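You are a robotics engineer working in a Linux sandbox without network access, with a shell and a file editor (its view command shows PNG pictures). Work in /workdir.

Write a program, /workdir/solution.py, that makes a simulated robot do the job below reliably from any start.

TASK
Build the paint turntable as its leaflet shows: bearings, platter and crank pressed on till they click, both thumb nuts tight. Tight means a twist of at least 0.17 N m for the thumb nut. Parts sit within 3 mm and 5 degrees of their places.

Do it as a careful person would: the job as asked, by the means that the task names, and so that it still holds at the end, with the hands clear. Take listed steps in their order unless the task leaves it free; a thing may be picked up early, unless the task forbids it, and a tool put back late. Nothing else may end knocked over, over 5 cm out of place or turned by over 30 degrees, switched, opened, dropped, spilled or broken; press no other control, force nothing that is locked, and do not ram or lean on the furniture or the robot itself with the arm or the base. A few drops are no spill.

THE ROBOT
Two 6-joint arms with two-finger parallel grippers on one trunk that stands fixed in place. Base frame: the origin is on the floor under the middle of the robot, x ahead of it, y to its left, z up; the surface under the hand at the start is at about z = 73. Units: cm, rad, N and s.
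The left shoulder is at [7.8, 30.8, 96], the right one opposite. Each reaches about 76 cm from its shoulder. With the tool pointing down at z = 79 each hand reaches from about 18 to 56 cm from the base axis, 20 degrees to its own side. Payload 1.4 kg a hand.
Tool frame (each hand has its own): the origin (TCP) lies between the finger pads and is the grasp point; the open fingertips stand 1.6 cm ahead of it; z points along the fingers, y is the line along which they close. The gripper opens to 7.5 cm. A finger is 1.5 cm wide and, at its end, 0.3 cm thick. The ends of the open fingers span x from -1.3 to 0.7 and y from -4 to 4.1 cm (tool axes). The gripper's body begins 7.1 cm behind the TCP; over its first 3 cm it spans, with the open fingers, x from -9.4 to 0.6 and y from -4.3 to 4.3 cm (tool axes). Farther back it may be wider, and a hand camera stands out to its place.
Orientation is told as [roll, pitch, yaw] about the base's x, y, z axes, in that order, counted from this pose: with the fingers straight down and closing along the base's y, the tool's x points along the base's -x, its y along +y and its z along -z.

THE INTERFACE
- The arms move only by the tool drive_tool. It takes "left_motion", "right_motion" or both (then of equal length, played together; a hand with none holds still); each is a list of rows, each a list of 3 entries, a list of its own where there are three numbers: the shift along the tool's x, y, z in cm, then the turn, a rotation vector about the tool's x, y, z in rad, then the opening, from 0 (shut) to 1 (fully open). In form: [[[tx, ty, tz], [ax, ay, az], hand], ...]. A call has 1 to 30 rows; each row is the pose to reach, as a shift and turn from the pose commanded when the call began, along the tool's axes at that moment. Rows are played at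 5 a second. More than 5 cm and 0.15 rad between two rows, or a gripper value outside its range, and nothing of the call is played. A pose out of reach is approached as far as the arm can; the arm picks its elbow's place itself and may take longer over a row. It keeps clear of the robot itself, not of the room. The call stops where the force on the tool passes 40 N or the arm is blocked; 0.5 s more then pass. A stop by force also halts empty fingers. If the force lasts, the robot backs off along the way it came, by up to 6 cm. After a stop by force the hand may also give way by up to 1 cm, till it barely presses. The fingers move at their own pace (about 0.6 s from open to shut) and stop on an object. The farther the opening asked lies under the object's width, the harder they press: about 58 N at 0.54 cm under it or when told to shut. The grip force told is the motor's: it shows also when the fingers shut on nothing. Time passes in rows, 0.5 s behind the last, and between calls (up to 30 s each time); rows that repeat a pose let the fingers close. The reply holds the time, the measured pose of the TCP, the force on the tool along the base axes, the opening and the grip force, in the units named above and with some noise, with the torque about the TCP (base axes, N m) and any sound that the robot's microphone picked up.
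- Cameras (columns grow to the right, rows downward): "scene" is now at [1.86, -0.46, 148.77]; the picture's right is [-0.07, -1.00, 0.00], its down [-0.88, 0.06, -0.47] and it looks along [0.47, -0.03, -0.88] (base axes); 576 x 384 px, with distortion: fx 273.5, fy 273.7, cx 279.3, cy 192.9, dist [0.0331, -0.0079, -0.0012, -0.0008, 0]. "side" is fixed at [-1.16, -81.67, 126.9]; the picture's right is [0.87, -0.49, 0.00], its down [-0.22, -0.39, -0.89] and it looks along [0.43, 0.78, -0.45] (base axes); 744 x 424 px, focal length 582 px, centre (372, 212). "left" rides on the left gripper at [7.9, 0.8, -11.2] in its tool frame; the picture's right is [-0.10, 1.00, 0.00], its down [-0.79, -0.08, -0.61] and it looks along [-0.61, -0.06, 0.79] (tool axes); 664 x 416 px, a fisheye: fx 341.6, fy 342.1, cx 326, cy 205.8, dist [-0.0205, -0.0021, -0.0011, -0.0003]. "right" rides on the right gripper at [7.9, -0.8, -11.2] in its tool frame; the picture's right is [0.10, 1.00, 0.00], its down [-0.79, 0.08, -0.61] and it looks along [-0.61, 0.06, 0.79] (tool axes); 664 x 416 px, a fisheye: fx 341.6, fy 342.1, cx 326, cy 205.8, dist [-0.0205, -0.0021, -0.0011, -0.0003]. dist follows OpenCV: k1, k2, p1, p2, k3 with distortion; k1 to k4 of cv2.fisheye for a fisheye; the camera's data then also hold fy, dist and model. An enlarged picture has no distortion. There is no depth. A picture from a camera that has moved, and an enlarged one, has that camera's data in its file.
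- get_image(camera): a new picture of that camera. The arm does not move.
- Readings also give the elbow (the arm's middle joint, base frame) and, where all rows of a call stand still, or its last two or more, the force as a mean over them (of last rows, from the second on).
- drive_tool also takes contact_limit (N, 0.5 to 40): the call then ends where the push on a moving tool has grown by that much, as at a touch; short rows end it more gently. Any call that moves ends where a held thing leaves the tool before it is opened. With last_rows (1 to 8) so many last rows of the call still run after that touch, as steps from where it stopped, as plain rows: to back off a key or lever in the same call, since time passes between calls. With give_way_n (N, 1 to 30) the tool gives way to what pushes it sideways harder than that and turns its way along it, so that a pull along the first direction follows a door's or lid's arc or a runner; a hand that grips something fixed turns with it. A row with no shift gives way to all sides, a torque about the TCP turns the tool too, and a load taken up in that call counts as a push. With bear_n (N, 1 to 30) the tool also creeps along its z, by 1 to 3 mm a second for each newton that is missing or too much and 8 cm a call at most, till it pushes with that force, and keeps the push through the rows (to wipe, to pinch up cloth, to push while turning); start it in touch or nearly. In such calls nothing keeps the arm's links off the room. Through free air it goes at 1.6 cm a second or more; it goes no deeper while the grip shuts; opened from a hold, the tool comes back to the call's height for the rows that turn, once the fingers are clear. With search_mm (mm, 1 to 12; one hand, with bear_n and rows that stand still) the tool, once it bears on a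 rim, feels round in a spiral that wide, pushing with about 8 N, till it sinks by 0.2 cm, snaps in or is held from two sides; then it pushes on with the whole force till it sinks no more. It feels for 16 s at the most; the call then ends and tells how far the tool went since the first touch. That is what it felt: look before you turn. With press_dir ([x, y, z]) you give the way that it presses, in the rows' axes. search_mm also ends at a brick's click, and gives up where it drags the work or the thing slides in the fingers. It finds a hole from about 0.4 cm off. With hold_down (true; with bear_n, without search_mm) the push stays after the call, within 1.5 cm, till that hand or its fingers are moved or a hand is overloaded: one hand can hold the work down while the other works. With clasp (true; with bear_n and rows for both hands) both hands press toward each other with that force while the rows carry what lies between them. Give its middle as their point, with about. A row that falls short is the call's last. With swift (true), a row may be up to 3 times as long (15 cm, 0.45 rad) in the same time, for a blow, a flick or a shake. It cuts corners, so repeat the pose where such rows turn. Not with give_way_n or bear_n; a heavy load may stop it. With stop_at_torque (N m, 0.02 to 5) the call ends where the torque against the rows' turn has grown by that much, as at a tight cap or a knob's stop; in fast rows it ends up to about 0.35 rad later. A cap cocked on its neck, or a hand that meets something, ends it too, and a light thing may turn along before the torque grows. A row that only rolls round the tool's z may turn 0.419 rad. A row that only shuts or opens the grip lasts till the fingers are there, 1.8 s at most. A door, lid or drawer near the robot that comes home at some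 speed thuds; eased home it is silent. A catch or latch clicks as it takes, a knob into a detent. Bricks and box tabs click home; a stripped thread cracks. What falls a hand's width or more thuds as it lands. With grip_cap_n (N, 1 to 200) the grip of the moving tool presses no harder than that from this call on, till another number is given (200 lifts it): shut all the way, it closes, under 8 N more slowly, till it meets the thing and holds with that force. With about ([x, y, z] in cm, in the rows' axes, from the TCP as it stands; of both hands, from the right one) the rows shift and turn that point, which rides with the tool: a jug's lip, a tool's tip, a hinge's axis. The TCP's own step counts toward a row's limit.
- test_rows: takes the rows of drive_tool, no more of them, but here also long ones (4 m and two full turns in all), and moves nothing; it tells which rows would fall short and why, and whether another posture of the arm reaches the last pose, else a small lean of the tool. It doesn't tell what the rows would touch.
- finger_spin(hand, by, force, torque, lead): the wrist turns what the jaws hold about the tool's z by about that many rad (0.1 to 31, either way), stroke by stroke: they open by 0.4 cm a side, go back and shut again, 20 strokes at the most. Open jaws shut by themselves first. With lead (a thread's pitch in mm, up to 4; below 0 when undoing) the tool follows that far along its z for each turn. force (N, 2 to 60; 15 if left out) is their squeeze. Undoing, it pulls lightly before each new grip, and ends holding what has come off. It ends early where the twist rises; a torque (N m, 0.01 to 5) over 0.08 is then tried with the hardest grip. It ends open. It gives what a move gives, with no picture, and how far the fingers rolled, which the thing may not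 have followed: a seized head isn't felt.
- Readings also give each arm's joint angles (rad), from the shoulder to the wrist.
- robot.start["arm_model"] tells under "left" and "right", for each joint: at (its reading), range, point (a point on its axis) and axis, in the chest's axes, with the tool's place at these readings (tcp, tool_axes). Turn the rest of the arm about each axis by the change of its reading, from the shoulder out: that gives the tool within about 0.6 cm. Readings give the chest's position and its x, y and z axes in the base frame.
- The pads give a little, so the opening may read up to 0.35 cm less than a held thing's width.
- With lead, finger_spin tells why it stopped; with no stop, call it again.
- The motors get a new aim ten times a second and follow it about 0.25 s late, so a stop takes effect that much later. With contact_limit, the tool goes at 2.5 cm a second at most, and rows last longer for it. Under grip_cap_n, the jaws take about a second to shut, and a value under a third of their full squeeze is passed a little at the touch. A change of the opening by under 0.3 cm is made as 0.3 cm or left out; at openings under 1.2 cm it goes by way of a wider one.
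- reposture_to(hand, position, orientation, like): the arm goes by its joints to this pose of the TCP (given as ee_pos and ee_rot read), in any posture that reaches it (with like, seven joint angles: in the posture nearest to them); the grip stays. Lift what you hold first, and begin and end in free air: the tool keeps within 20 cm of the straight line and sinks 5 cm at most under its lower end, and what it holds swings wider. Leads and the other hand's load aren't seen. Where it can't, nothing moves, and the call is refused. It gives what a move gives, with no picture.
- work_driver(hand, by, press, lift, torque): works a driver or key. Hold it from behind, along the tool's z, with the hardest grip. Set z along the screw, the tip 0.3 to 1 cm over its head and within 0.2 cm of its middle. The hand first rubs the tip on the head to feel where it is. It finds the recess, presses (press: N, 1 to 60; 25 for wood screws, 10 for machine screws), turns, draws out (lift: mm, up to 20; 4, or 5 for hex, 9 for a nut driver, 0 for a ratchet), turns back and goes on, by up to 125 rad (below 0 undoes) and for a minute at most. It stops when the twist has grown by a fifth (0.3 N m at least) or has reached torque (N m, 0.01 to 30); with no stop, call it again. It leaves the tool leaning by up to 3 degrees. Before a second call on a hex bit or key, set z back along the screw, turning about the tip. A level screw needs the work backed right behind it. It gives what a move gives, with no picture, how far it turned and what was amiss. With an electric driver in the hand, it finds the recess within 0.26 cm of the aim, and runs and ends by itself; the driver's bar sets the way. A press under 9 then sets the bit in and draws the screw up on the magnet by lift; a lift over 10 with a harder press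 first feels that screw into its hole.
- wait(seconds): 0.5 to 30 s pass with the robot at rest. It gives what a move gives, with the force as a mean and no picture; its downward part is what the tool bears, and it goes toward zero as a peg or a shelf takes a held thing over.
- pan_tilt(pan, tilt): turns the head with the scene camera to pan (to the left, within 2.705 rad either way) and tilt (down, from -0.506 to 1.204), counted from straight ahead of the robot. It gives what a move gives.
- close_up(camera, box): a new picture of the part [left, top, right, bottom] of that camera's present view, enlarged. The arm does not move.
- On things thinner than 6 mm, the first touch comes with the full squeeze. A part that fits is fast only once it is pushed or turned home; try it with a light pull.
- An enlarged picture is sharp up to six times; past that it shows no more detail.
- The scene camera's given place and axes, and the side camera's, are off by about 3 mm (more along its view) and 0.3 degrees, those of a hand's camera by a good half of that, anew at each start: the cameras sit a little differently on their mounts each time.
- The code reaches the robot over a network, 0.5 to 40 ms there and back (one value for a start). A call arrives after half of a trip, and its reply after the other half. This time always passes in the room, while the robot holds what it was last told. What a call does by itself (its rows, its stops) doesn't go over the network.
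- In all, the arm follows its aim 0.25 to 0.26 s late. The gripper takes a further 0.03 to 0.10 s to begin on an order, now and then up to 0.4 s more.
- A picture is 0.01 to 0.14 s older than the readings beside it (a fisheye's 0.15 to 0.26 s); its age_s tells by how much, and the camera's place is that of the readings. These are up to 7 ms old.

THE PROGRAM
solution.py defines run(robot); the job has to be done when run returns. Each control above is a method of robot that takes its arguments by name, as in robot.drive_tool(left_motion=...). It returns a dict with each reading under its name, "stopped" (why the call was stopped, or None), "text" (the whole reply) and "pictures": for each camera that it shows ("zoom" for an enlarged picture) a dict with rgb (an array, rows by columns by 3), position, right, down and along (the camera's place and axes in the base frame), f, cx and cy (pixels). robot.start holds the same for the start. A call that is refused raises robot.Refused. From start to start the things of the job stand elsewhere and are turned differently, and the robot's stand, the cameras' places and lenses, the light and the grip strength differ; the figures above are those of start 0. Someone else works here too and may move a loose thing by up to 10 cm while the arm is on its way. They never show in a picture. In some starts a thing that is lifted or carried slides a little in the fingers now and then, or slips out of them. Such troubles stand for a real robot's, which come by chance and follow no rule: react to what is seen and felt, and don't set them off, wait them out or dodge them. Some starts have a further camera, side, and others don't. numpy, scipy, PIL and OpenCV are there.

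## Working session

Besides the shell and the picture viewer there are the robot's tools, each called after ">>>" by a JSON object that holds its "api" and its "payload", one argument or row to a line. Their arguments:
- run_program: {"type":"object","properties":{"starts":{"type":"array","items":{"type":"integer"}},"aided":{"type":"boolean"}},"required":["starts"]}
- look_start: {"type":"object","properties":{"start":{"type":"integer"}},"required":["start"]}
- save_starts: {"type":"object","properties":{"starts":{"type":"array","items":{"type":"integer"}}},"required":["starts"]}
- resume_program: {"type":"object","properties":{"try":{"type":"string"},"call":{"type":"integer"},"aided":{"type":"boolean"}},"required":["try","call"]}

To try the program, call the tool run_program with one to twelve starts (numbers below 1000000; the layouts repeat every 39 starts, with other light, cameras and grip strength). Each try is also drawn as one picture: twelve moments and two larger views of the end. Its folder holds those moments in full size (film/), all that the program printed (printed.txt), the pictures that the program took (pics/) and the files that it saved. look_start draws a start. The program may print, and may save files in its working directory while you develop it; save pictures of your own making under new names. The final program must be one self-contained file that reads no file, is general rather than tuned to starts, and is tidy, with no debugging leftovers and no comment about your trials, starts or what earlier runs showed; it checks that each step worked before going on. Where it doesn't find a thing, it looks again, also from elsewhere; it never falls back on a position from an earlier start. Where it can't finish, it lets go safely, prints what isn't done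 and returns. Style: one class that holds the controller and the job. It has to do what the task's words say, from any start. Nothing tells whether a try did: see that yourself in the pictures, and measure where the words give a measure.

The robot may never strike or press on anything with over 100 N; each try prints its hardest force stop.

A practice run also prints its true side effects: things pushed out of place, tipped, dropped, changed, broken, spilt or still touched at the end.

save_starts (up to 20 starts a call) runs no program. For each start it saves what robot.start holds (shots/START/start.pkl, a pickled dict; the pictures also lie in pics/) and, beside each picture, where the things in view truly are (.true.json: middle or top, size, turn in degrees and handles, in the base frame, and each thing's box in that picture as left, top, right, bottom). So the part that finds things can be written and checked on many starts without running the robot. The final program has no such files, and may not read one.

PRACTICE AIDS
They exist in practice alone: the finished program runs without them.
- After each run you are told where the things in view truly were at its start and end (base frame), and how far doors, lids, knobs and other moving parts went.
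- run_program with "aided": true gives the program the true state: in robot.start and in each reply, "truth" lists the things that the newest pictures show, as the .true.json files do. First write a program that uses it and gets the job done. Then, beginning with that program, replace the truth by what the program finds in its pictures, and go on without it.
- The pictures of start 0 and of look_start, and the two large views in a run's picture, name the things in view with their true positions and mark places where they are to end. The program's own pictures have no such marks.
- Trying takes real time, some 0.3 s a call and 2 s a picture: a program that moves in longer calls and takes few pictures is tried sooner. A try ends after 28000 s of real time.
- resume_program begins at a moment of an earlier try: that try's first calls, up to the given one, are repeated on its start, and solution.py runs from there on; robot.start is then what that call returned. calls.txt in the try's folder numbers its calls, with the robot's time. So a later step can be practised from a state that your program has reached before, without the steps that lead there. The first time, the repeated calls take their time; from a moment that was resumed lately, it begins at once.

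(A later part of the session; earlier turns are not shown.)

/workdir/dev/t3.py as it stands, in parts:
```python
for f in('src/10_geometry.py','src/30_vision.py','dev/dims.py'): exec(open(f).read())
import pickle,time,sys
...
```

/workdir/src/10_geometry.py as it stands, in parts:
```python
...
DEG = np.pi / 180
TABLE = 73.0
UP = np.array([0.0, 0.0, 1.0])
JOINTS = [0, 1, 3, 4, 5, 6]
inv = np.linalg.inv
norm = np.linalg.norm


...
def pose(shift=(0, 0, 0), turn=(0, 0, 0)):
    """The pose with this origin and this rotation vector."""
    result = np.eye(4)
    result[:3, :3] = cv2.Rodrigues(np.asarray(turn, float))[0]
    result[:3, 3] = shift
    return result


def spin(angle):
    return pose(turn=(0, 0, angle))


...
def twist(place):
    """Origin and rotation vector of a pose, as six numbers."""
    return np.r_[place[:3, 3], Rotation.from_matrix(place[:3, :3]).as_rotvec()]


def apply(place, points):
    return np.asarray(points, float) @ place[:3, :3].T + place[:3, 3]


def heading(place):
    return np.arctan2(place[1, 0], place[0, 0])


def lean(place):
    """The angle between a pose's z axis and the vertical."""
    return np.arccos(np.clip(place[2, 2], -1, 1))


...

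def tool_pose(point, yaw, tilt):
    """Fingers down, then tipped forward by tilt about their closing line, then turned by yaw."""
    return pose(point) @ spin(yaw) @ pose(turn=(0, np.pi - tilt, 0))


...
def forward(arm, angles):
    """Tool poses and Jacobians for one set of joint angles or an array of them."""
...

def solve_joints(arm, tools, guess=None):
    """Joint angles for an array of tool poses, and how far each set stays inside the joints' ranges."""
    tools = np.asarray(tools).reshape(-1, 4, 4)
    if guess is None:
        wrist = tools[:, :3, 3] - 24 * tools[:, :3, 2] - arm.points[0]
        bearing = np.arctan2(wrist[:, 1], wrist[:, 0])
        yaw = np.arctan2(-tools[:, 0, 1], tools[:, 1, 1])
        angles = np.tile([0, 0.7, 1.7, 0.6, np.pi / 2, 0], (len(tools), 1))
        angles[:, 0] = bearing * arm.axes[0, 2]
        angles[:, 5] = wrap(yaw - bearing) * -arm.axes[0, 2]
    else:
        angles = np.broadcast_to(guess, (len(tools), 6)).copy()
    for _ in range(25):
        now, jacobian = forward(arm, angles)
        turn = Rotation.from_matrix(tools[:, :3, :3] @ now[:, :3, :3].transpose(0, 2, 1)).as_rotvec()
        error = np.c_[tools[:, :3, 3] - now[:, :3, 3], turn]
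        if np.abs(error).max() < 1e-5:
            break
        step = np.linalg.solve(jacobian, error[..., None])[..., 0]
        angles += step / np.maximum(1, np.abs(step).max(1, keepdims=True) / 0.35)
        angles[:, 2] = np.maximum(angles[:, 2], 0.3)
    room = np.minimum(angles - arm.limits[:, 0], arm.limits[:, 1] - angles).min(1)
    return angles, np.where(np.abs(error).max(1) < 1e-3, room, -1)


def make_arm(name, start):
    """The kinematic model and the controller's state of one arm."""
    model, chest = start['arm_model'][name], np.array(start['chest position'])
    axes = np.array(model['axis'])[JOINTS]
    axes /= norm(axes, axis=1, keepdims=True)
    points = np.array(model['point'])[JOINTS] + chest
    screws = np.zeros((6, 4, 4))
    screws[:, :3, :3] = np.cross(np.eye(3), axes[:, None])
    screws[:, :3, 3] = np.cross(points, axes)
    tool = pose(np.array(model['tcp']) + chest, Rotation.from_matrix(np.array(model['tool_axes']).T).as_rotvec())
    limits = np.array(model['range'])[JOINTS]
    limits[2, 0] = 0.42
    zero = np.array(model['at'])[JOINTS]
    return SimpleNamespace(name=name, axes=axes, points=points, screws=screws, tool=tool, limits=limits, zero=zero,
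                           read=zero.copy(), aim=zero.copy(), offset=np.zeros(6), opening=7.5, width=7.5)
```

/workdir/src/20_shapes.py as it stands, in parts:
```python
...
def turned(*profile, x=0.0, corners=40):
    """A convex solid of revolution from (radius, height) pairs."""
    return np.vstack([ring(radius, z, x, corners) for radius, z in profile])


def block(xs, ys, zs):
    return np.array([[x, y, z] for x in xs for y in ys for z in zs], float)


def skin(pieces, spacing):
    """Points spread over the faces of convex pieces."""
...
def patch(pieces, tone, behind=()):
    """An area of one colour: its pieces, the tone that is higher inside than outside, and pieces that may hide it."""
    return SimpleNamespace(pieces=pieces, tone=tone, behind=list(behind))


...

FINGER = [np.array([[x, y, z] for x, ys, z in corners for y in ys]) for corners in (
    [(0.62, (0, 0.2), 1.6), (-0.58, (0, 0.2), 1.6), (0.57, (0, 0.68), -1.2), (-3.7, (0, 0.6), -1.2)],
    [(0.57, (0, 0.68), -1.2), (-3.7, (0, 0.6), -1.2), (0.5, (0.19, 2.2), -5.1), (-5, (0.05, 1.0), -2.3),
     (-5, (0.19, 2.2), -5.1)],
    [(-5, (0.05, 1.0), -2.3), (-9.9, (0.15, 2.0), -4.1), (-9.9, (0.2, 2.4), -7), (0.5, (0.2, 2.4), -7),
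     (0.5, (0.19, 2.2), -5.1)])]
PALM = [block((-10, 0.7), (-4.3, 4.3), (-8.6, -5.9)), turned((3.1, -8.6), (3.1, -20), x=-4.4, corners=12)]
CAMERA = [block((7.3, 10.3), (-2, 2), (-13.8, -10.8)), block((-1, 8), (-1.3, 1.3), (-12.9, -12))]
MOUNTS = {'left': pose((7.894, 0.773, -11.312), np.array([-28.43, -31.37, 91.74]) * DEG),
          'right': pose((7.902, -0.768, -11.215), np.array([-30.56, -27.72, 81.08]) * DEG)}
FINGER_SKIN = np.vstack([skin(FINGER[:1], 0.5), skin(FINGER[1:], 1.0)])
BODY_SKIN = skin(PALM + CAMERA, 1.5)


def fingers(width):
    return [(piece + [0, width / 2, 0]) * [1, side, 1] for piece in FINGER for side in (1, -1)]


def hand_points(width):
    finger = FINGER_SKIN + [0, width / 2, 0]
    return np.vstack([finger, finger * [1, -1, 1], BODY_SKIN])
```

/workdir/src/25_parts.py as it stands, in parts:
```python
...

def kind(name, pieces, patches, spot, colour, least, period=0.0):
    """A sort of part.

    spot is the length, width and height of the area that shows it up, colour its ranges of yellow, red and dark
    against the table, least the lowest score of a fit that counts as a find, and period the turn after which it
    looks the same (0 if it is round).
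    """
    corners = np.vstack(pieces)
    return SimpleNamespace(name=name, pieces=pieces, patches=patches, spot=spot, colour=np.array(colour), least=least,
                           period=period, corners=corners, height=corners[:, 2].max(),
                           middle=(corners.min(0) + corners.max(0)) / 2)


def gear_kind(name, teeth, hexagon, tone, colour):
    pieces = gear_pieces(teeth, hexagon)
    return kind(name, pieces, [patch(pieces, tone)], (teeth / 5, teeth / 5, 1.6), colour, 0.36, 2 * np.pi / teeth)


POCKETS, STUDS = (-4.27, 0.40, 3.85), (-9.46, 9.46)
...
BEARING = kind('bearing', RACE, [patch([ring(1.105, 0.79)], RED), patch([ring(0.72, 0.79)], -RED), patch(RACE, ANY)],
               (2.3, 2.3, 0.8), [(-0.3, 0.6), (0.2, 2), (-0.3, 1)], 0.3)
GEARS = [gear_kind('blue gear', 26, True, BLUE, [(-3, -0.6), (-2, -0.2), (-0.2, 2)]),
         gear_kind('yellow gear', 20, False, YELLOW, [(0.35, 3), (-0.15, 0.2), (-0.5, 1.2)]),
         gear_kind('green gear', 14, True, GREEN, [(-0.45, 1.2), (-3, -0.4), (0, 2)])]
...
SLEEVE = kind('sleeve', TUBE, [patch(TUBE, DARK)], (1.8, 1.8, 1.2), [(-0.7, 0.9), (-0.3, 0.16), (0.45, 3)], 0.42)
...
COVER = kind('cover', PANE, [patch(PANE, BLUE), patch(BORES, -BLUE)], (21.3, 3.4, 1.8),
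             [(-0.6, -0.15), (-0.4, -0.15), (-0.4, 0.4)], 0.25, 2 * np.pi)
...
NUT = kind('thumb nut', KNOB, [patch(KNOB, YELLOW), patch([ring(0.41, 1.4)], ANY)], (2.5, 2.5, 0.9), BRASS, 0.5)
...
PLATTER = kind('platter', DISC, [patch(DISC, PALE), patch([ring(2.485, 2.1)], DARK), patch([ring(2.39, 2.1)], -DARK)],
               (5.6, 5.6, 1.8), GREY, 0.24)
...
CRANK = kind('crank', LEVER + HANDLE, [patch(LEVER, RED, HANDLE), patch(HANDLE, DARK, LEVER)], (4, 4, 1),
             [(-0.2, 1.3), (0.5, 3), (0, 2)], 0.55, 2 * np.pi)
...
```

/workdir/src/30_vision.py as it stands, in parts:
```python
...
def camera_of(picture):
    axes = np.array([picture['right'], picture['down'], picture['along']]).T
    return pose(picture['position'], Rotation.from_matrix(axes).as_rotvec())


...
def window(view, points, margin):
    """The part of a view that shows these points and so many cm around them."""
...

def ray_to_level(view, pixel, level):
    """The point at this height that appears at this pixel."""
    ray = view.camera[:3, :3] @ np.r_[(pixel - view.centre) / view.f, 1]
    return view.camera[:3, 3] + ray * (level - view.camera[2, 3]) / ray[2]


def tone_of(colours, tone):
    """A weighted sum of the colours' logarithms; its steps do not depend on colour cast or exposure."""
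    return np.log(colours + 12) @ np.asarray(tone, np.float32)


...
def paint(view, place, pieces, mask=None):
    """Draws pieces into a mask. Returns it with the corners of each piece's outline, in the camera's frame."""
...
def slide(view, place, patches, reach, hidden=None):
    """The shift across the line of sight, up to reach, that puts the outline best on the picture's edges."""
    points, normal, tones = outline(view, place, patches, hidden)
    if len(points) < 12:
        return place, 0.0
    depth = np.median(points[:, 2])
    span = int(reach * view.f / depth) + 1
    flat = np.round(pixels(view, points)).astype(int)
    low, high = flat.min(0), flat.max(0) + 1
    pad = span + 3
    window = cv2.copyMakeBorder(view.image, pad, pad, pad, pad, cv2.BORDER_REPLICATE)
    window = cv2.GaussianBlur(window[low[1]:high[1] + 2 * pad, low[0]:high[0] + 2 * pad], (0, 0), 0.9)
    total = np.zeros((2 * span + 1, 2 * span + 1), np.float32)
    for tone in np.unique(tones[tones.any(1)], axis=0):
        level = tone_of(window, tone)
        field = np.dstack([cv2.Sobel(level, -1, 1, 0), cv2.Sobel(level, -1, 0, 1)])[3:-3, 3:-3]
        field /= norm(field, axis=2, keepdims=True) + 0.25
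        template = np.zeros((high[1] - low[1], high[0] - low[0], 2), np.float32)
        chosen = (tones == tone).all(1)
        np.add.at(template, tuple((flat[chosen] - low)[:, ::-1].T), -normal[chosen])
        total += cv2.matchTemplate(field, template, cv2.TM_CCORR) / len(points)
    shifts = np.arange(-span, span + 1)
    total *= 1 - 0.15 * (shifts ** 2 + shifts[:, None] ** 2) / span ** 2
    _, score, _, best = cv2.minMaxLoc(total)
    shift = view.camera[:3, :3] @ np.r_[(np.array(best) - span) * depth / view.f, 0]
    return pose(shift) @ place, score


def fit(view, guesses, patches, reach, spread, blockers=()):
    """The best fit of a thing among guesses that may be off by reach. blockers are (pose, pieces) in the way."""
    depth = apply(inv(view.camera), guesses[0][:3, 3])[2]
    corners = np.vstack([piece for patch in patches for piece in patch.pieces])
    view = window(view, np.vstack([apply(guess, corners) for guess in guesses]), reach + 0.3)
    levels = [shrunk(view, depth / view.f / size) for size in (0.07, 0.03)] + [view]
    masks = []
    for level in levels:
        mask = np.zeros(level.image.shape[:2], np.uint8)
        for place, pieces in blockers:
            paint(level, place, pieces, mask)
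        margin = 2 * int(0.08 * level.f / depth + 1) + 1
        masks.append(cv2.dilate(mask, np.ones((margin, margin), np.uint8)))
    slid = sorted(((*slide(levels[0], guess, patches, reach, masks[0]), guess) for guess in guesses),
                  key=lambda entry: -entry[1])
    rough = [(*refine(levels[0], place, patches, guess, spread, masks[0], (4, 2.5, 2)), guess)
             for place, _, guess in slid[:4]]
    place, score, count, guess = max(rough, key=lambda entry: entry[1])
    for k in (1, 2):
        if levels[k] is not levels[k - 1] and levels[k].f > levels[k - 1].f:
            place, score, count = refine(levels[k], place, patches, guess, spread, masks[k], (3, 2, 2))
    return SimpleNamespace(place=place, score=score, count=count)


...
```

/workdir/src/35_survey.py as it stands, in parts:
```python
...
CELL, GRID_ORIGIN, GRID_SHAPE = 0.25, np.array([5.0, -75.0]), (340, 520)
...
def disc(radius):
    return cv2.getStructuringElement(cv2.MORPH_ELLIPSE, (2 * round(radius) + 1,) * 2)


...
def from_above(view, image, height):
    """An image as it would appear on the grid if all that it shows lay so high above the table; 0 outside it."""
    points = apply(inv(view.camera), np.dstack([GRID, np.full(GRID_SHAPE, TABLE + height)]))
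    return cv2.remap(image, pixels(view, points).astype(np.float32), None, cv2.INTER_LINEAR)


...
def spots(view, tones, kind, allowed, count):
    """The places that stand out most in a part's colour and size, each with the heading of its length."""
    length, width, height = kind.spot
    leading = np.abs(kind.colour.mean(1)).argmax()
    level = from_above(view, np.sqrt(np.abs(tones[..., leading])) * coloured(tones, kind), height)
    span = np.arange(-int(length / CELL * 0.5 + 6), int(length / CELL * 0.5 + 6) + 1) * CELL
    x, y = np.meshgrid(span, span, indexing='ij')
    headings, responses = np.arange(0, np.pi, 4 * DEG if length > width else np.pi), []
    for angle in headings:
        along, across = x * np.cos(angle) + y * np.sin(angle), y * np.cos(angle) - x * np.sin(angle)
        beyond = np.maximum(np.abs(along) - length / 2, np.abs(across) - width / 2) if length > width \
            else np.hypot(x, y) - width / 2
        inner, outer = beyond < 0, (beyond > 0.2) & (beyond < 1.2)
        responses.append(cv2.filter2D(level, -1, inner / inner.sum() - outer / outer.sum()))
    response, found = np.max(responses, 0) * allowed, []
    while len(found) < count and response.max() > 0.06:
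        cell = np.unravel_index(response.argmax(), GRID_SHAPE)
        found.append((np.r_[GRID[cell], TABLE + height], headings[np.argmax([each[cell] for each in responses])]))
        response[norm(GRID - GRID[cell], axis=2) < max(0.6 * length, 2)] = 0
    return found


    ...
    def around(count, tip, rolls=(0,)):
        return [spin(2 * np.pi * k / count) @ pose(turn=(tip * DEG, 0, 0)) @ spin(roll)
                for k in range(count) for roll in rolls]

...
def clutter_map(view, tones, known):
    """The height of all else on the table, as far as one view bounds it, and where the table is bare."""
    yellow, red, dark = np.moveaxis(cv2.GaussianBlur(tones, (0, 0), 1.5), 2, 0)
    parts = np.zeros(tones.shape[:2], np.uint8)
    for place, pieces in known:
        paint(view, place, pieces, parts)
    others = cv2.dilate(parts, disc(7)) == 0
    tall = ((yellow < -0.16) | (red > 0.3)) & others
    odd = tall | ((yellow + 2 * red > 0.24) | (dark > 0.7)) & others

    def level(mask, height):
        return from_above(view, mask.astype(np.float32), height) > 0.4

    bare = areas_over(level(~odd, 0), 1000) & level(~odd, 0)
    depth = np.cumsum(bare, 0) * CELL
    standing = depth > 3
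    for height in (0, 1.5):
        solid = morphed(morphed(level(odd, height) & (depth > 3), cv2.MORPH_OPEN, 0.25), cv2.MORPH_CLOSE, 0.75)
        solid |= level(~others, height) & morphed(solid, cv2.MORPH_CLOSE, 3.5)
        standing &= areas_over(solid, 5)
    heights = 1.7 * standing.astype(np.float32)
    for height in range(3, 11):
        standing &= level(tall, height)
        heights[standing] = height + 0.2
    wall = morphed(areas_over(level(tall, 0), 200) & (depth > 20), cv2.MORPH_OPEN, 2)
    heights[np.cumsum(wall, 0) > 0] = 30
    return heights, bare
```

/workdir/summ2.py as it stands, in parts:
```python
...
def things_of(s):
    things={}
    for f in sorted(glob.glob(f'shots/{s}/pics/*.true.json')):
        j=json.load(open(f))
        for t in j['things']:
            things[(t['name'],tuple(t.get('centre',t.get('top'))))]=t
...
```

View /workdir/pics/m.png

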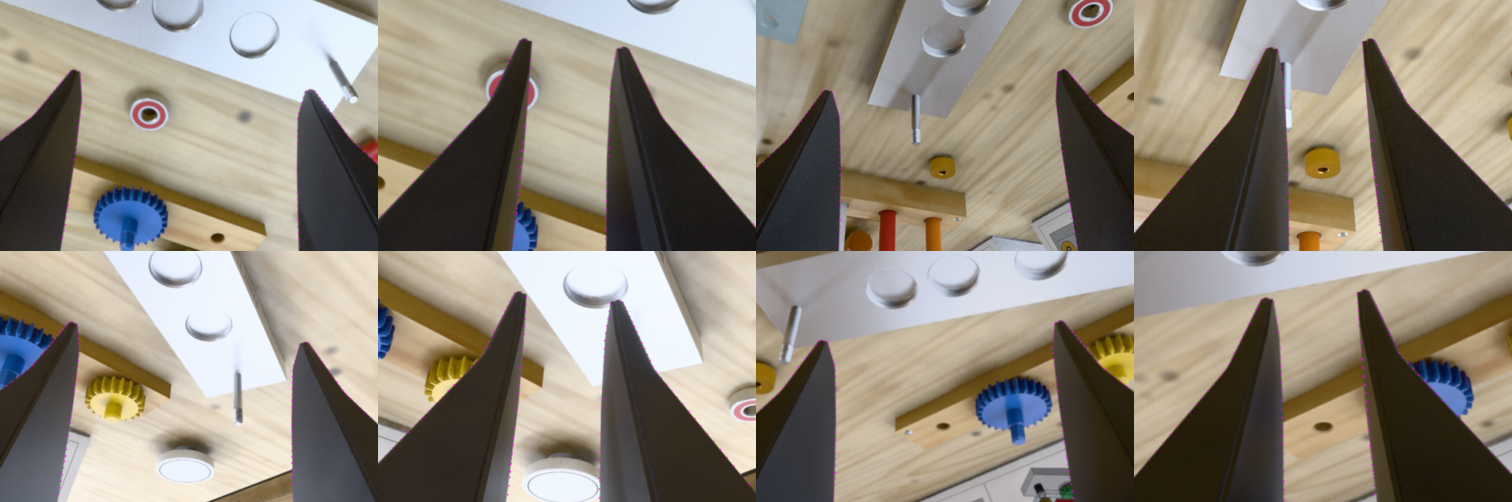

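```bash
cd /workdir && python - <<'EOF'
p='src/20_shapes.py'; s=open(p).read()
a=s.index('FINGER = [')
s=s[:a]+'''FINGER = [np.array([[x, y, z] for x, ys, z in corners for y in ys]) for corners in (
    [(0.62, (0, 0.28), 1.6), (-0.52, (0, 0.28), 1.6), (0.63, (0, 0.77), -1.13), (-2.96, (0.07, 0.55), -1.13)],
    [(0.63, (0, 0.77), -1.13), (-2.96, (0.07, 0.55), -1.13), (0.64, (0.19, 2.42), -5.1), (-5, (0.14, 2.2), -5.1)])]
FINGER_WEB = [np.array([[x, y, z] for x, ys, z in corners for y in ys]) for corners in (
    [(-0.58, (0, 0.28), 1.6), (-2.7, (0.1, 0.5), -0.3), (-5, (0.2, 1.0), -2.3), (-5, (0.2, 2.2), -5.1)],
    [(-5, (0.2, 1.0), -2.3), (-9.9, (0.2, 2.0), -4.1), (-9.9, (0.2, 2.4), -7), (0.6, (0.2, 2.4), -7),
     (0.6, (0.2, 2.4), -5.1)])]
PALM = [block((-10, 0.7), (-4.3, 4.3), (-8.6, -5.9)), turned((3.1, -8.6), (4.2, -28), x=-4.4, corners=12)]
CAMERA = [block((7.3, 10.3), (-2.2, 2.2), (-13.8, -10.8)), block((-1, 8), (-1.3, 1.3), (-12.9, -12))]
PAD = np.array([0.1, 0, 1.15])
FINGER_SKIN = np.vstack([skin(FINGER[:1], 0.5), skin(FINGER[1:] + FINGER_WEB, 1.2)])
BODY_SKIN = skin(PALM + CAMERA, 2.0)


def fingers(width):
    return [(piece + [0, width / 2, 0]) * [1, side, 1] for piece in FINGER for side in (1, -1)]


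def hand_points(width):
    finger = FINGER_SKIN + [0, width / 2, 0]
    return np.vstack([finger, finger * [1, -1, 1], BODY_SKIN])
'''
open(p,'w').write(s)
EOF
cat > dev/t12.py <<'EOF'
exec(open('/workdir/dev/load.py').read())
print(len(hand_points(3)))
import pickle
for s in (0,1,2,3,5,12,21):
    st=pickle.load(open(f'shots/{s}/start.pkl','rb'))
    class R: start=st
    o=''
    for n in('right','left'):
        turn = Rotation.from_euler('xyz', st[n + '_ee_rot']) * Rotation.from_rotvec((0, np.pi, 0))
        tool = pose(st[n + '_ee_pos'], turn.as_rotvec())
        m=inv(tool)@camera_of(st['pictures'][n]); p=st['pictures'][n]; o+=f"{twist(m)*[1,1,1,57.3,57.3,57.3]} {p['f']:.0f} {p['cx']:.0f} {p['cy']:.0f} {p['rgb'].shape[:2]} "
    print(s,o)
print([k for k in st], [k for k in st['pictures']['left']])
EOF
python dev/t12.py; tail -c 1500 runs/012_start0/printed.txt; grep -h "click\|sound\|Sound\|heard" -r runs/*/printed.txt | head -3
```

```text
666
0 [  7.95  -0.68 -11.22 -30.49 -27.63  81.01] 342 326 206 (416, 664) [  7.83   0.72 -11.31 -28.45 -31.35  91.69] 342 326 206 (416, 664) 
1 [  7.93  -0.84 -11.23 -30.58 -27.75  81.09] 342 326 206 (416, 664) [  7.9    0.84 -11.29 -28.44 -31.44  91.74] 342 326 206 (416, 664) 
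2 [  7.99  -0.68 -11.22 -30.45 -27.78  81.  ] 342 326 206 (416, 664) [  7.79   0.75 -11.32 -28.29 -31.49  91.71] 342 326 206 (416, 664) 
3 [  7.8   -0.77 -11.21 -30.68 -27.79  81.16] 342 326 206 (416, 664) [  8.     0.78 -11.31 -28.51 -31.42  91.86] 342 326 206 (416, 664) 
5 [  8.    -0.71 -11.22 -30.68 -27.78  81.17] 342 326 206 (416, 664) [  7.78   0.73 -11.32 -28.51 -31.33  91.8 ] 342 326 206 (416, 664) 
12 [  7.8   -0.77 -11.21 -30.58 -27.65  81.04] 342 326 206 (416, 664) [  7.97   0.73 -11.32 -28.34 -31.28  91.77] 342 326 206 (416, 664) 
21 [  7.87  -0.85 -11.18 -30.54 -27.72  81.04] 342 326 206 (416, 664) [  7.98   0.84 -11.31 -28.35 -31.38  91.74] 342 326 206 (416, 664) 
['stopped', 'text', 'clock', 'left_ee_pos', 'left_ee_rot', 'left_wrist_force', 'left_wrist_torque', 'left_grip_width', 'left_grip_force', 'left_joint angles', 'left_elbow', 'right_ee_pos', 'right_ee_rot', 'right_wrist_force', 'right_wrist_torque', 'right_grip_width', 'right_grip_force', 'right_joint angles', 'right_elbow', 'chest position', 'chest axes', 'head pan, tilt', 'pictures', 'arm_model'] ['position', 'right', 'down', 'along', 'f', 'cx', 'cy', 'fy', 'dist', 'model', 'age_s', 'rgb']
go right [ 30. -28.  96.] err [ 0.05  0.22 -0.12] [ 0.17  1.09 -0.17] F [5.7, 1.4, 1.9] None t 1.4 [] 0.6
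go right [ 30. -28.  96.] err [ 0.24  0.1  -0.08] [0.34 0.6  1.03] F [6.0, 1.8, 1.8] None t 3.7 [] 1.0
shot a_big 1.0
shot a_tip 0.8
shot a_tip2 0.7
shot a_own 1.3
shot a_ownz 1.4
go right [ 30. -28.  96.] err [ 0.21  0.08 -0.09] [0.24 0.65 0.92] F [4.4, 1.1, 0.9] None t 7.0 [] 0.9
shot d_big 0.8
shot d_tip 0.8
shot d_tip2 0.9
shot d_own 1.1
shot d_ownz 1.1
go right [ 30. -28.  96.] err [ 0.24 -0.06 -0.13] [ 0.31  0.75 -0.85] F [3.6, 0.2, 1.0] None t 12.8 [] 1.8
shot c_big 0.8
shot c_tip 0.7
shot c_tip2 0.7
shot c_own 1.1
shot c_ownz 1.2
go right [ 30. -28.  96.] err [ 0.23 -0.06 -0.14] [ 0.36  0.72 -0.73] F [5.2, 0.4, 1.5] None t 15.7 [] 0.7
shot e_big 0.6
shot e_tip 0.7
shot e_tip2 0.7
shot e_own 1.0
shot e_ownz 1.1
go right [ 30. -28.  96.] err [ 0.2  -0.05 -0.14] [ 0.36  0.72 -0.73] F [3.9, 0.0, 1.0] None t 18.8 [] 0.8
shot b_big 0.8
shot b_tip 0.8
shot b_tip2 0.8
shot b_own 1.0
shot b_ownz 1.1
```

```bash
cd /workdir && python - <<'EOF'
p='src/10_geometry.py'; s=open(p).read()
s=s.replace("JOINTS = [0, 1, 3, 4, 5, 6]\n","""JOINTS = [0, 1, 3, 4, 5, 6]
PARK = np.array([-1.35, 0.05, 1.8, 1.15, np.pi / 2, 0])
STIFFNESS = np.array([8000, 8000, 8000, 1000, 1000, 1000.0])
""")
s=s.replace('''def tool_pose(point''','''def level(place):
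    """A pose set upright where it is."""
    return pose(place[:3, 3]) @ spin(heading(place))


def swung(place):
    """A pose with the same origin and z axis, but not turned about that axis."""
    axis = np.cross(UP, place[:3, 2]) + [1e-12, 0, 0]
    return pose(place[:3, 3], axis / norm(axis) * lean(place))


def between(first, last, count):
    """Poses along the straight line and the shortest turn from one pose to another."""
    shift, turn = last[:3, 3] - first[:3, 3], twist(inv(first) @ last)[3:]
    return np.array([pose(share * shift) @ first @ pose(turn=share * turn) for share in np.linspace(0, 1, count)])


def tool_pose(point''')
a=s.index("    return SimpleNamespace(name=name, axes")
s=s[:a]+'''    return SimpleNamespace(name=name, axes=axes, points=points, screws=screws, tool=tool, limits=limits, zero=zero,
                           read=zero.copy(), aim=zero.copy(), offset=np.zeros(6), sag=np.zeros(6),
                           friction=np.array([0.42, 1.35, 0.9, 0.7, 0.7, 0.6]) * DEG,
                           breakaway=np.array([0.8, 2.0, 1.4, 1.15, 1.15, 0.9]) * DEG,
                           opening=7.5, width=7.5, mount=None, calibrated=False, held=None, grip=None)
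'''
open(p,'w').write(s)
p='src/35_survey.py'; s=open(p).read()
s=s.replace("def level(mask, height)","def at(mask, height)").replace("level(~odd","at(~odd").replace("level(odd","at(odd").replace("level(~others","at(~others").replace("level(tall","at(tall")
s=s.replace("    level = from_above(view, np.sqrt","    strength = from_above(view, np.sqrt").replace("filter2D(level,","filter2D(strength,")
open(p,'w').write(s)
p='src/30_vision.py'; s=open(p).read()
s=s.replace("def ray_to_level(view, pixel, level):","def ray_to_level(view, pixel, height):").replace("ray * (level - view.camera","ray * (height - view.camera")
s=s.replace("level = tone_of(window, tone)","shade = tone_of(around, tone)").replace("cv2.Sobel(level, -1, 1, 0), cv2.Sobel(level, -1, 0, 1)","cv2.Sobel(shade, -1, 1, 0), cv2.Sobel(shade, -1, 0, 1)")
s=s.replace("    window = cv2.copyMakeBorder","    around = cv2.copyMakeBorder").replace("    window = cv2.GaussianBlur(window[","    around = cv2.GaussianBlur(around[")
s=s.replace("for level in levels:\n        mask = np.zeros(level.image","for each in levels:\n        mask = np.zeros(each.image").replace("paint(level, place","paint(each, place").replace("0.08 * level.f","0.08 * each.f")
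open(p,'w').write(s)
p='src/25_parts.py'; s=open(p).read()
s+='''
# How each part is gripped: the lowest height for the fingertips, the width between the pads, the places along the
# part's x, the headings of the hand (all for a round grip), and the lean from which the part still settles upright.
for kinds, floor, width, places, headings, settles in (
        ([BEARING], 0.22, 2.6, [0], None, 30), (GEARS, 2.25, 1.18, [0], None, 36), ([SLEEVE], 0.7, 1.58, [0], None, 10),
        ([COVER], 0.05, 3.24, [0, -2, 2, -4, 4], [0, np.pi], 5), ([NUT], 0.45, 2.4, [0], None, 15),
        ([PLATTER], 1.1, 5.54, [0], None, 12), ([CRANK], 0.35, 4.46, [1.23], [np.pi / 2, -np.pi / 2], 20)):
    for each in kinds:
        each.hold = SimpleNamespace(floor=floor, width=width, places=places, headings=headings, settles=settles * DEG)
'''
s=s.replace("def kind(name, pieces, patches, spot, colour, least, period=0.0):","def kind(name, pieces, patches, spot, colour, least, period=0.0, bulk=None):")
s=s.replace("period=period, corners=corners,","period=period, bulk=bulk or pieces, corners=corners,")
s=s.replace("    return kind(name, pieces, [patch(pieces, tone)], (teeth / 5, teeth / 5, 1.6), colour, 0.36, 2 * np.pi / teeth)",
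"    bulk = [turned((teeth / 10 + 0.2, 0.82), (teeth / 10 + 0.2, 2.07)), turned((0.6, 0), (0.6, 4.65 if hexagon else 3.37))]\n    return kind(name, pieces, [patch(pieces, tone)], (teeth / 5, teeth / 5, 1.6), colour, 0.36, 2 * np.pi / teeth, bulk)")
open(p,'w').write(s)
EOF
cat > src/40_planning.py <<'EOF'


# ---------------------------------------------------------------- room for the hand

MARGINS = np.array([0, 0.25, 0.5, 0.75, 1.0, 1.5, 2.0, 3.0])
HOVER = 5.5
TIPS = np.array([[x, y, 1.6] for x in (-0.55, 0.62) for y in (-0.5, 0.5)])


def raised(heights, things):
    """A height map with the (pose, pieces) of things added."""
    heights = heights.copy()
    for place, pieces in things:
        for piece in pieces:
            corners = apply(place, piece)
            cells = cv2.convexHull(np.round((corners[:, 1::-1] - GRID_ORIGIN[::-1]) / CELL * 16).astype(np.int32))
            mask = cv2.fillConvexPoly(np.zeros(GRID_SHAPE, np.uint8), cells, 1, cv2.LINE_8, 4) > 0
            heights[mask] = np.maximum(heights[mask], corners[:, 2].max() - TABLE)
    return heights


def widened(heights):
    """A height map grown by each of the margins; the bare table does not count."""
    heights = np.where(heights > 0, heights, -9).astype(np.float32)
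    return np.dstack([cv2.dilate(heights, disc(margin / CELL)) for margin in MARGINS])


def gaps(obstacles, tools, points):
    """For each tool pose, the distance of each of the hand's points from the obstacles, and its height."""
    points = np.einsum('nij,pj->npi', tools[:, :3, :3], points).astype(np.float32) + tools[:, None, :3, 3]
    heights = points[..., 2] - TABLE
    cells = np.clip(np.round((points[..., :2] - GRID_ORIGIN) / CELL).astype(int), 0, np.array(GRID_SHAPE) - 1)
    near = heights < obstacles[cells[..., 0], cells[..., 1], -1] + MARGINS[-1]
    above = np.maximum(heights[near][:, None] - obstacles[cells[near][:, 0], cells[near][:, 1]], 0)
    distances = np.full(heights.shape, MARGINS[-1])
    distances[near] = np.minimum(np.hypot(above, MARGINS).min(1), MARGINS[-1])
    return distances, heights


def off_table(tools, width):
    """Tool poses raised as far as needed to keep the fingertips off the table."""
    tools = np.array(tools).reshape(-1, 4, 4)
    lowest = (tools[:, 2, :3] @ (TIPS * [1, width, 1]).T).min(1) + tools[:, 2, 3]
    tools[:, 2, 3] += np.maximum(TABLE + 0.22 - lowest, 0)
    return tools


def rate(arm, tools, opening, obstacles):
    """The cost of each tool pose (infinite if the arm can't take it and rise from it) and its joint angles."""
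    costs, angles = np.full(len(tools), np.inf), np.zeros((len(tools), 6))
    wrists = tools[:, :3, 3] - 24 * tools[:, :3, 2] - 4.4 * tools[:, :3, 0]
    chosen = np.flatnonzero((tools[:, 2, 2] < -0.3) & (norm(wrists[:, :2] - arm.points[0, :2], axis=1) < 58))
    if len(chosen):
        angles[chosen], room = solve_joints(arm, tools[chosen], offset=arm.offset)
        chosen, room = chosen[room > 0.05], room[room > 0.05]
    if len(chosen):
        room = np.minimum(room, solve_joints(arm, pose(HOVER * UP) @ tools[chosen], angles[chosen], arm.offset)[1] + 0.03)
        points = hand_points(opening)
        distances, heights = gaps(obstacles, tools[chosen], points)
        distances = np.where(points[:, 2] < 0.6, np.minimum(distances, np.maximum(heights, 0)), distances)
        costs[chosen] = (0.5 * np.exp(-distances / 0.22).sum(1) + 6 * np.exp(-distances.min(1) / 0.3)
                         + 40 * (distances.min(1) < 0.1) + 2 * np.exp(-room / 0.08) + np.where(room > 0.05, 0, np.inf))
    return costs, angles


def grip_pose(kind, place, heading, tilt):
    """The tool's pose in a part's frame, with the pads on the part and the fingertips no lower than it allows."""
    drop = max((TIPS - PAD) @ [np.sin(tilt), 0, np.cos(tilt)])
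    return tool_pose((place, 0, kind.hold.floor + drop), heading, tilt) @ pose(-PAD)


def grips(kind, tilts):
    """All grips of a part as poses in its frame, with their places and tilts."""
    headings = kind.hold.headings or np.arange(24) * 15 * DEG
    choices = np.array([(place, heading, tilt) for place in kind.hold.places for heading in headings for tilt in tilts])
    return np.array([grip_pose(kind, *choice) for choice in choices]), choices
EOF
python - <<'EOF'
p='/workdir/src/10_geometry.py'; s=open(p).read()
s=s.replace('''def solve_joints(arm, tools, guess=None):
    """Joint angles for an array of tool poses, and how far each set stays inside the joints' ranges."""''','''def solve_joints(arm, tools, guess=None, offset=0):
    """Joint readings for an array of tool poses, and how far each set stays inside the joints' ranges.

    offset is what the true angles exceed the readings by.
    """''')
s=s.replace("now, jacobian = forward(arm, angles)\n        turn","now, jacobian = forward(arm, angles + offset)\n        turn")
open(p,'w').write(s)
EOF
cat > dev/t13.py <<'EOF'
exec(open('/workdir/dev/load.py').read())
# reach of cover, pockets, studs in all layouts
import pickle
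E=widened(np.zeros(GRID_SHAPE,np.float32))
for s in range(39):
    st=pickle.load(open(f'shots/{s}/start.pkl','rb')); A=[make_arm(n,st) for n in('right','left')]; T=things_of(s)
    b=[t for t in T if t['name']=='turntable base'][0]; B=pose([*b['centre'][:2],74.4])@spin(b['yaw']*DEG)
    c=[t for t in T if t['name']=='clear cover'][0]; C=pose([*c['centre'][:2],74.2])@spin(c['yaw']*DEG)
    o=f"{s:2d} B({B[0,3]:.0f},{B[1,3]:.0f},{b['yaw']:.0f}) cover:"
    G,ch=grips(COVER,np.arange(-25,46,5)*DEG); pen=np.abs(ch[:,2]/DEG)/100+np.abs(ch[:,0])/30
    for a in A:
        c1=rate(a,C@G,5,E)[0]; c2=rate(a,B@pose((0,0,2))@G,4.4,E)[0]
        for cc in (c1+c2,c2):
            k=np.argmin(np.where(np.isfinite(cc),pen,9)); o+=f" {a.name[0]}"+(f"({ch[k,0]:.0f},{ch[k,2]/DEG:.0f})" if np.isfinite(cc[k]) else '-')
    G,ch=grips(NUT,np.arange(-25,46,5)*DEG); o+=' tilt:'
    for x,z in[(POCKETS[0],0),(POCKETS[2],0),(STUDS[0],2.8),(STUDS[1],2.8)]:
        cc=np.min([rate(a,B@pose((x,0,z))@G,4,E)[0] for a in A],0); k=np.argmin(np.where(np.isfinite(cc),np.abs(ch[:,2]),9)); o+=f' {ch[k,2]/DEG:.0f}'
    print(o,flush=True)
EOF
time python dev/t13.py
```

```text
 0 B(36,-17,-84) cover: r(0,0) r(0,0) l(0,25) l(0,25) tilt: 0 0 0 0
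 1 B(58,-7,-98) cover: r(0,-15) r(0,-15) l- l- tilt: 25 -5 30 0
 2 B(50,-0,-115) cover: r(0,15) r(0,15) l- l- tilt: 0 0 0 0
 3 B(46,-13,-88) cover: r(0,0) r(0,0) l(0,35) l(0,35) tilt: 0 0 0 0
 4 B(51,-9,-87) cover: r(0,0) r(0,0) l(0,35) l(0,35) tilt: 0 0 0 0
 5 B(47,-20,101) cover: r(0,0) r(0,0) l- l(0,45) tilt: 0 0 0 0
 6 B(36,-18,-97) cover: r(0,0) r(0,0) l(0,25) l(0,25) tilt: 0 0 0 0
 7 B(38,-12,-91) cover: r(0,0) r(0,0) l(0,15) l(0,15) tilt: 0 0 0 0
 8 B(44,-19,-91) cover: r(0,0) r(0,0) l(0,40) l(0,40) tilt: 0 0 0 0
 9 B(41,-15,-81) cover: r(0,0) r(0,0) l(0,25) l(0,25) tilt: 0 0 0 0
10 B(47,-27,104) cover: r(0,0) r(0,0) l- l- tilt: 0 0 0 0
11 B(38,-19,-90) cover: r(0,0) r(0,0) l(0,30) l(0,30) tilt: 0 0 0 0
12 B(37,-10,-84) cover: r(0,0) r(0,0) l(0,10) l(0,10) tilt: 0 0 0 0
13 B(34,-5,-87) cover: r(0,0) r(0,0) l(0,0) l(0,0) tilt: 0 0 0 0
14 B(45,-21,-104) cover: r(0,0) r(0,0) l- l- tilt: 0 0 0 0
15 B(36,-5,-84) cover: r(0,0) r(0,0) l(0,0) l(0,0) tilt: 0 0 0 0
16 B(48,0,-90) cover: r(0,10) r(0,10) l(0,10) l(0,10) tilt: 0 0 0 0
17 B(40,-18,86) cover: r(0,0) r(0,0) l- l(0,30) tilt: 0 0 0 0
18 B(41,-14,91) cover: r(0,0) r(0,0) l- l(0,25) tilt: 0 0 0 0
19 B(39,-10,-94) cover: r(0,0) r(0,0) l(0,15) l(0,15) tilt: 0 0 0 0
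20 B(38,-19,-90) cover: r(0,0) r(0,0) l(0,30) l(0,30) tilt: 0 0 0 0
21 B(47,-6,-107) cover: r(0,0) r(0,0) l(0,25) l(0,-5) tilt: 0 0 0 0
22 B(42,-11,88) cover: r(0,0) r(0,0) l- l(0,20) tilt: 0 0 0 0
23 B(42,-3,-98) cover: r(0,0) r(0,0) l(0,0) l(0,0) tilt: 0 0 0 0
24 B(48,-14,-90) cover: r(0,0) r(0,0) l(0,40) l(0,40) tilt: 0 0 0 0
25 B(40,-10,-79) cover: r(0,0) r(0,0) l(0,15) l(0,15) tilt: 0 0 0 0
26 B(37,-0,89) cover: r- r(0,0) l- l(0,0) tilt: 0 0 0 0
27 B(39,-8,-89) cover: r(0,0) r(0,0) l(0,10) l(0,10) tilt: 0 0 0 0
28 B(38,-9,-90) cover: r(0,0) r(0,0) l(0,10) l(0,10) tilt: 0 0 0 0
29 B(35,-16,-89) cover: r(0,0) r(0,0) l(0,20) l(0,20) tilt: 0 0 0 0
30 B(43,-8,-95) cover: r(0,0) r(0,0) l(0,15) l(0,15) tilt: 0 0 0 0
31 B(48,-4,-90) cover: r(0,5) r(0,-5) l(0,20) l(0,20) tilt: 0 0 0 0
32 B(43,-18,-92) cover: r(0,0) r(0,0) l(0,35) l(0,35) tilt: 0 0 0 0
33 B(40,-23,-96) cover: r(0,0) r(0,0) l(0,45) l(0,45) tilt: 0 0 0 0
34 B(49,-3,93) cover: r(0,0) r(0,0) l- l(0,20) tilt: 0 0 0 0
35 B(49,-18,115) cover: r(0,0) r(0,0) l- l(0,40) tilt: 0 0 0 0
36 B(46,-4,-93) cover: r(0,0) r(0,0) l(0,15) l(0,15) tilt: 0 0 0 0
37 B(47,1,-92) cover: r(0,10) r(0,10) l(0,5) l(0,5) tilt: 0 0 0 0
38 B(35,-16,-93) cover: r(0,0) r(0,0) l(0,20) l(0,20) tilt: 0 0 0 0
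real	0m23.771s
user	0m22.924s
sys	0m0.617s
```

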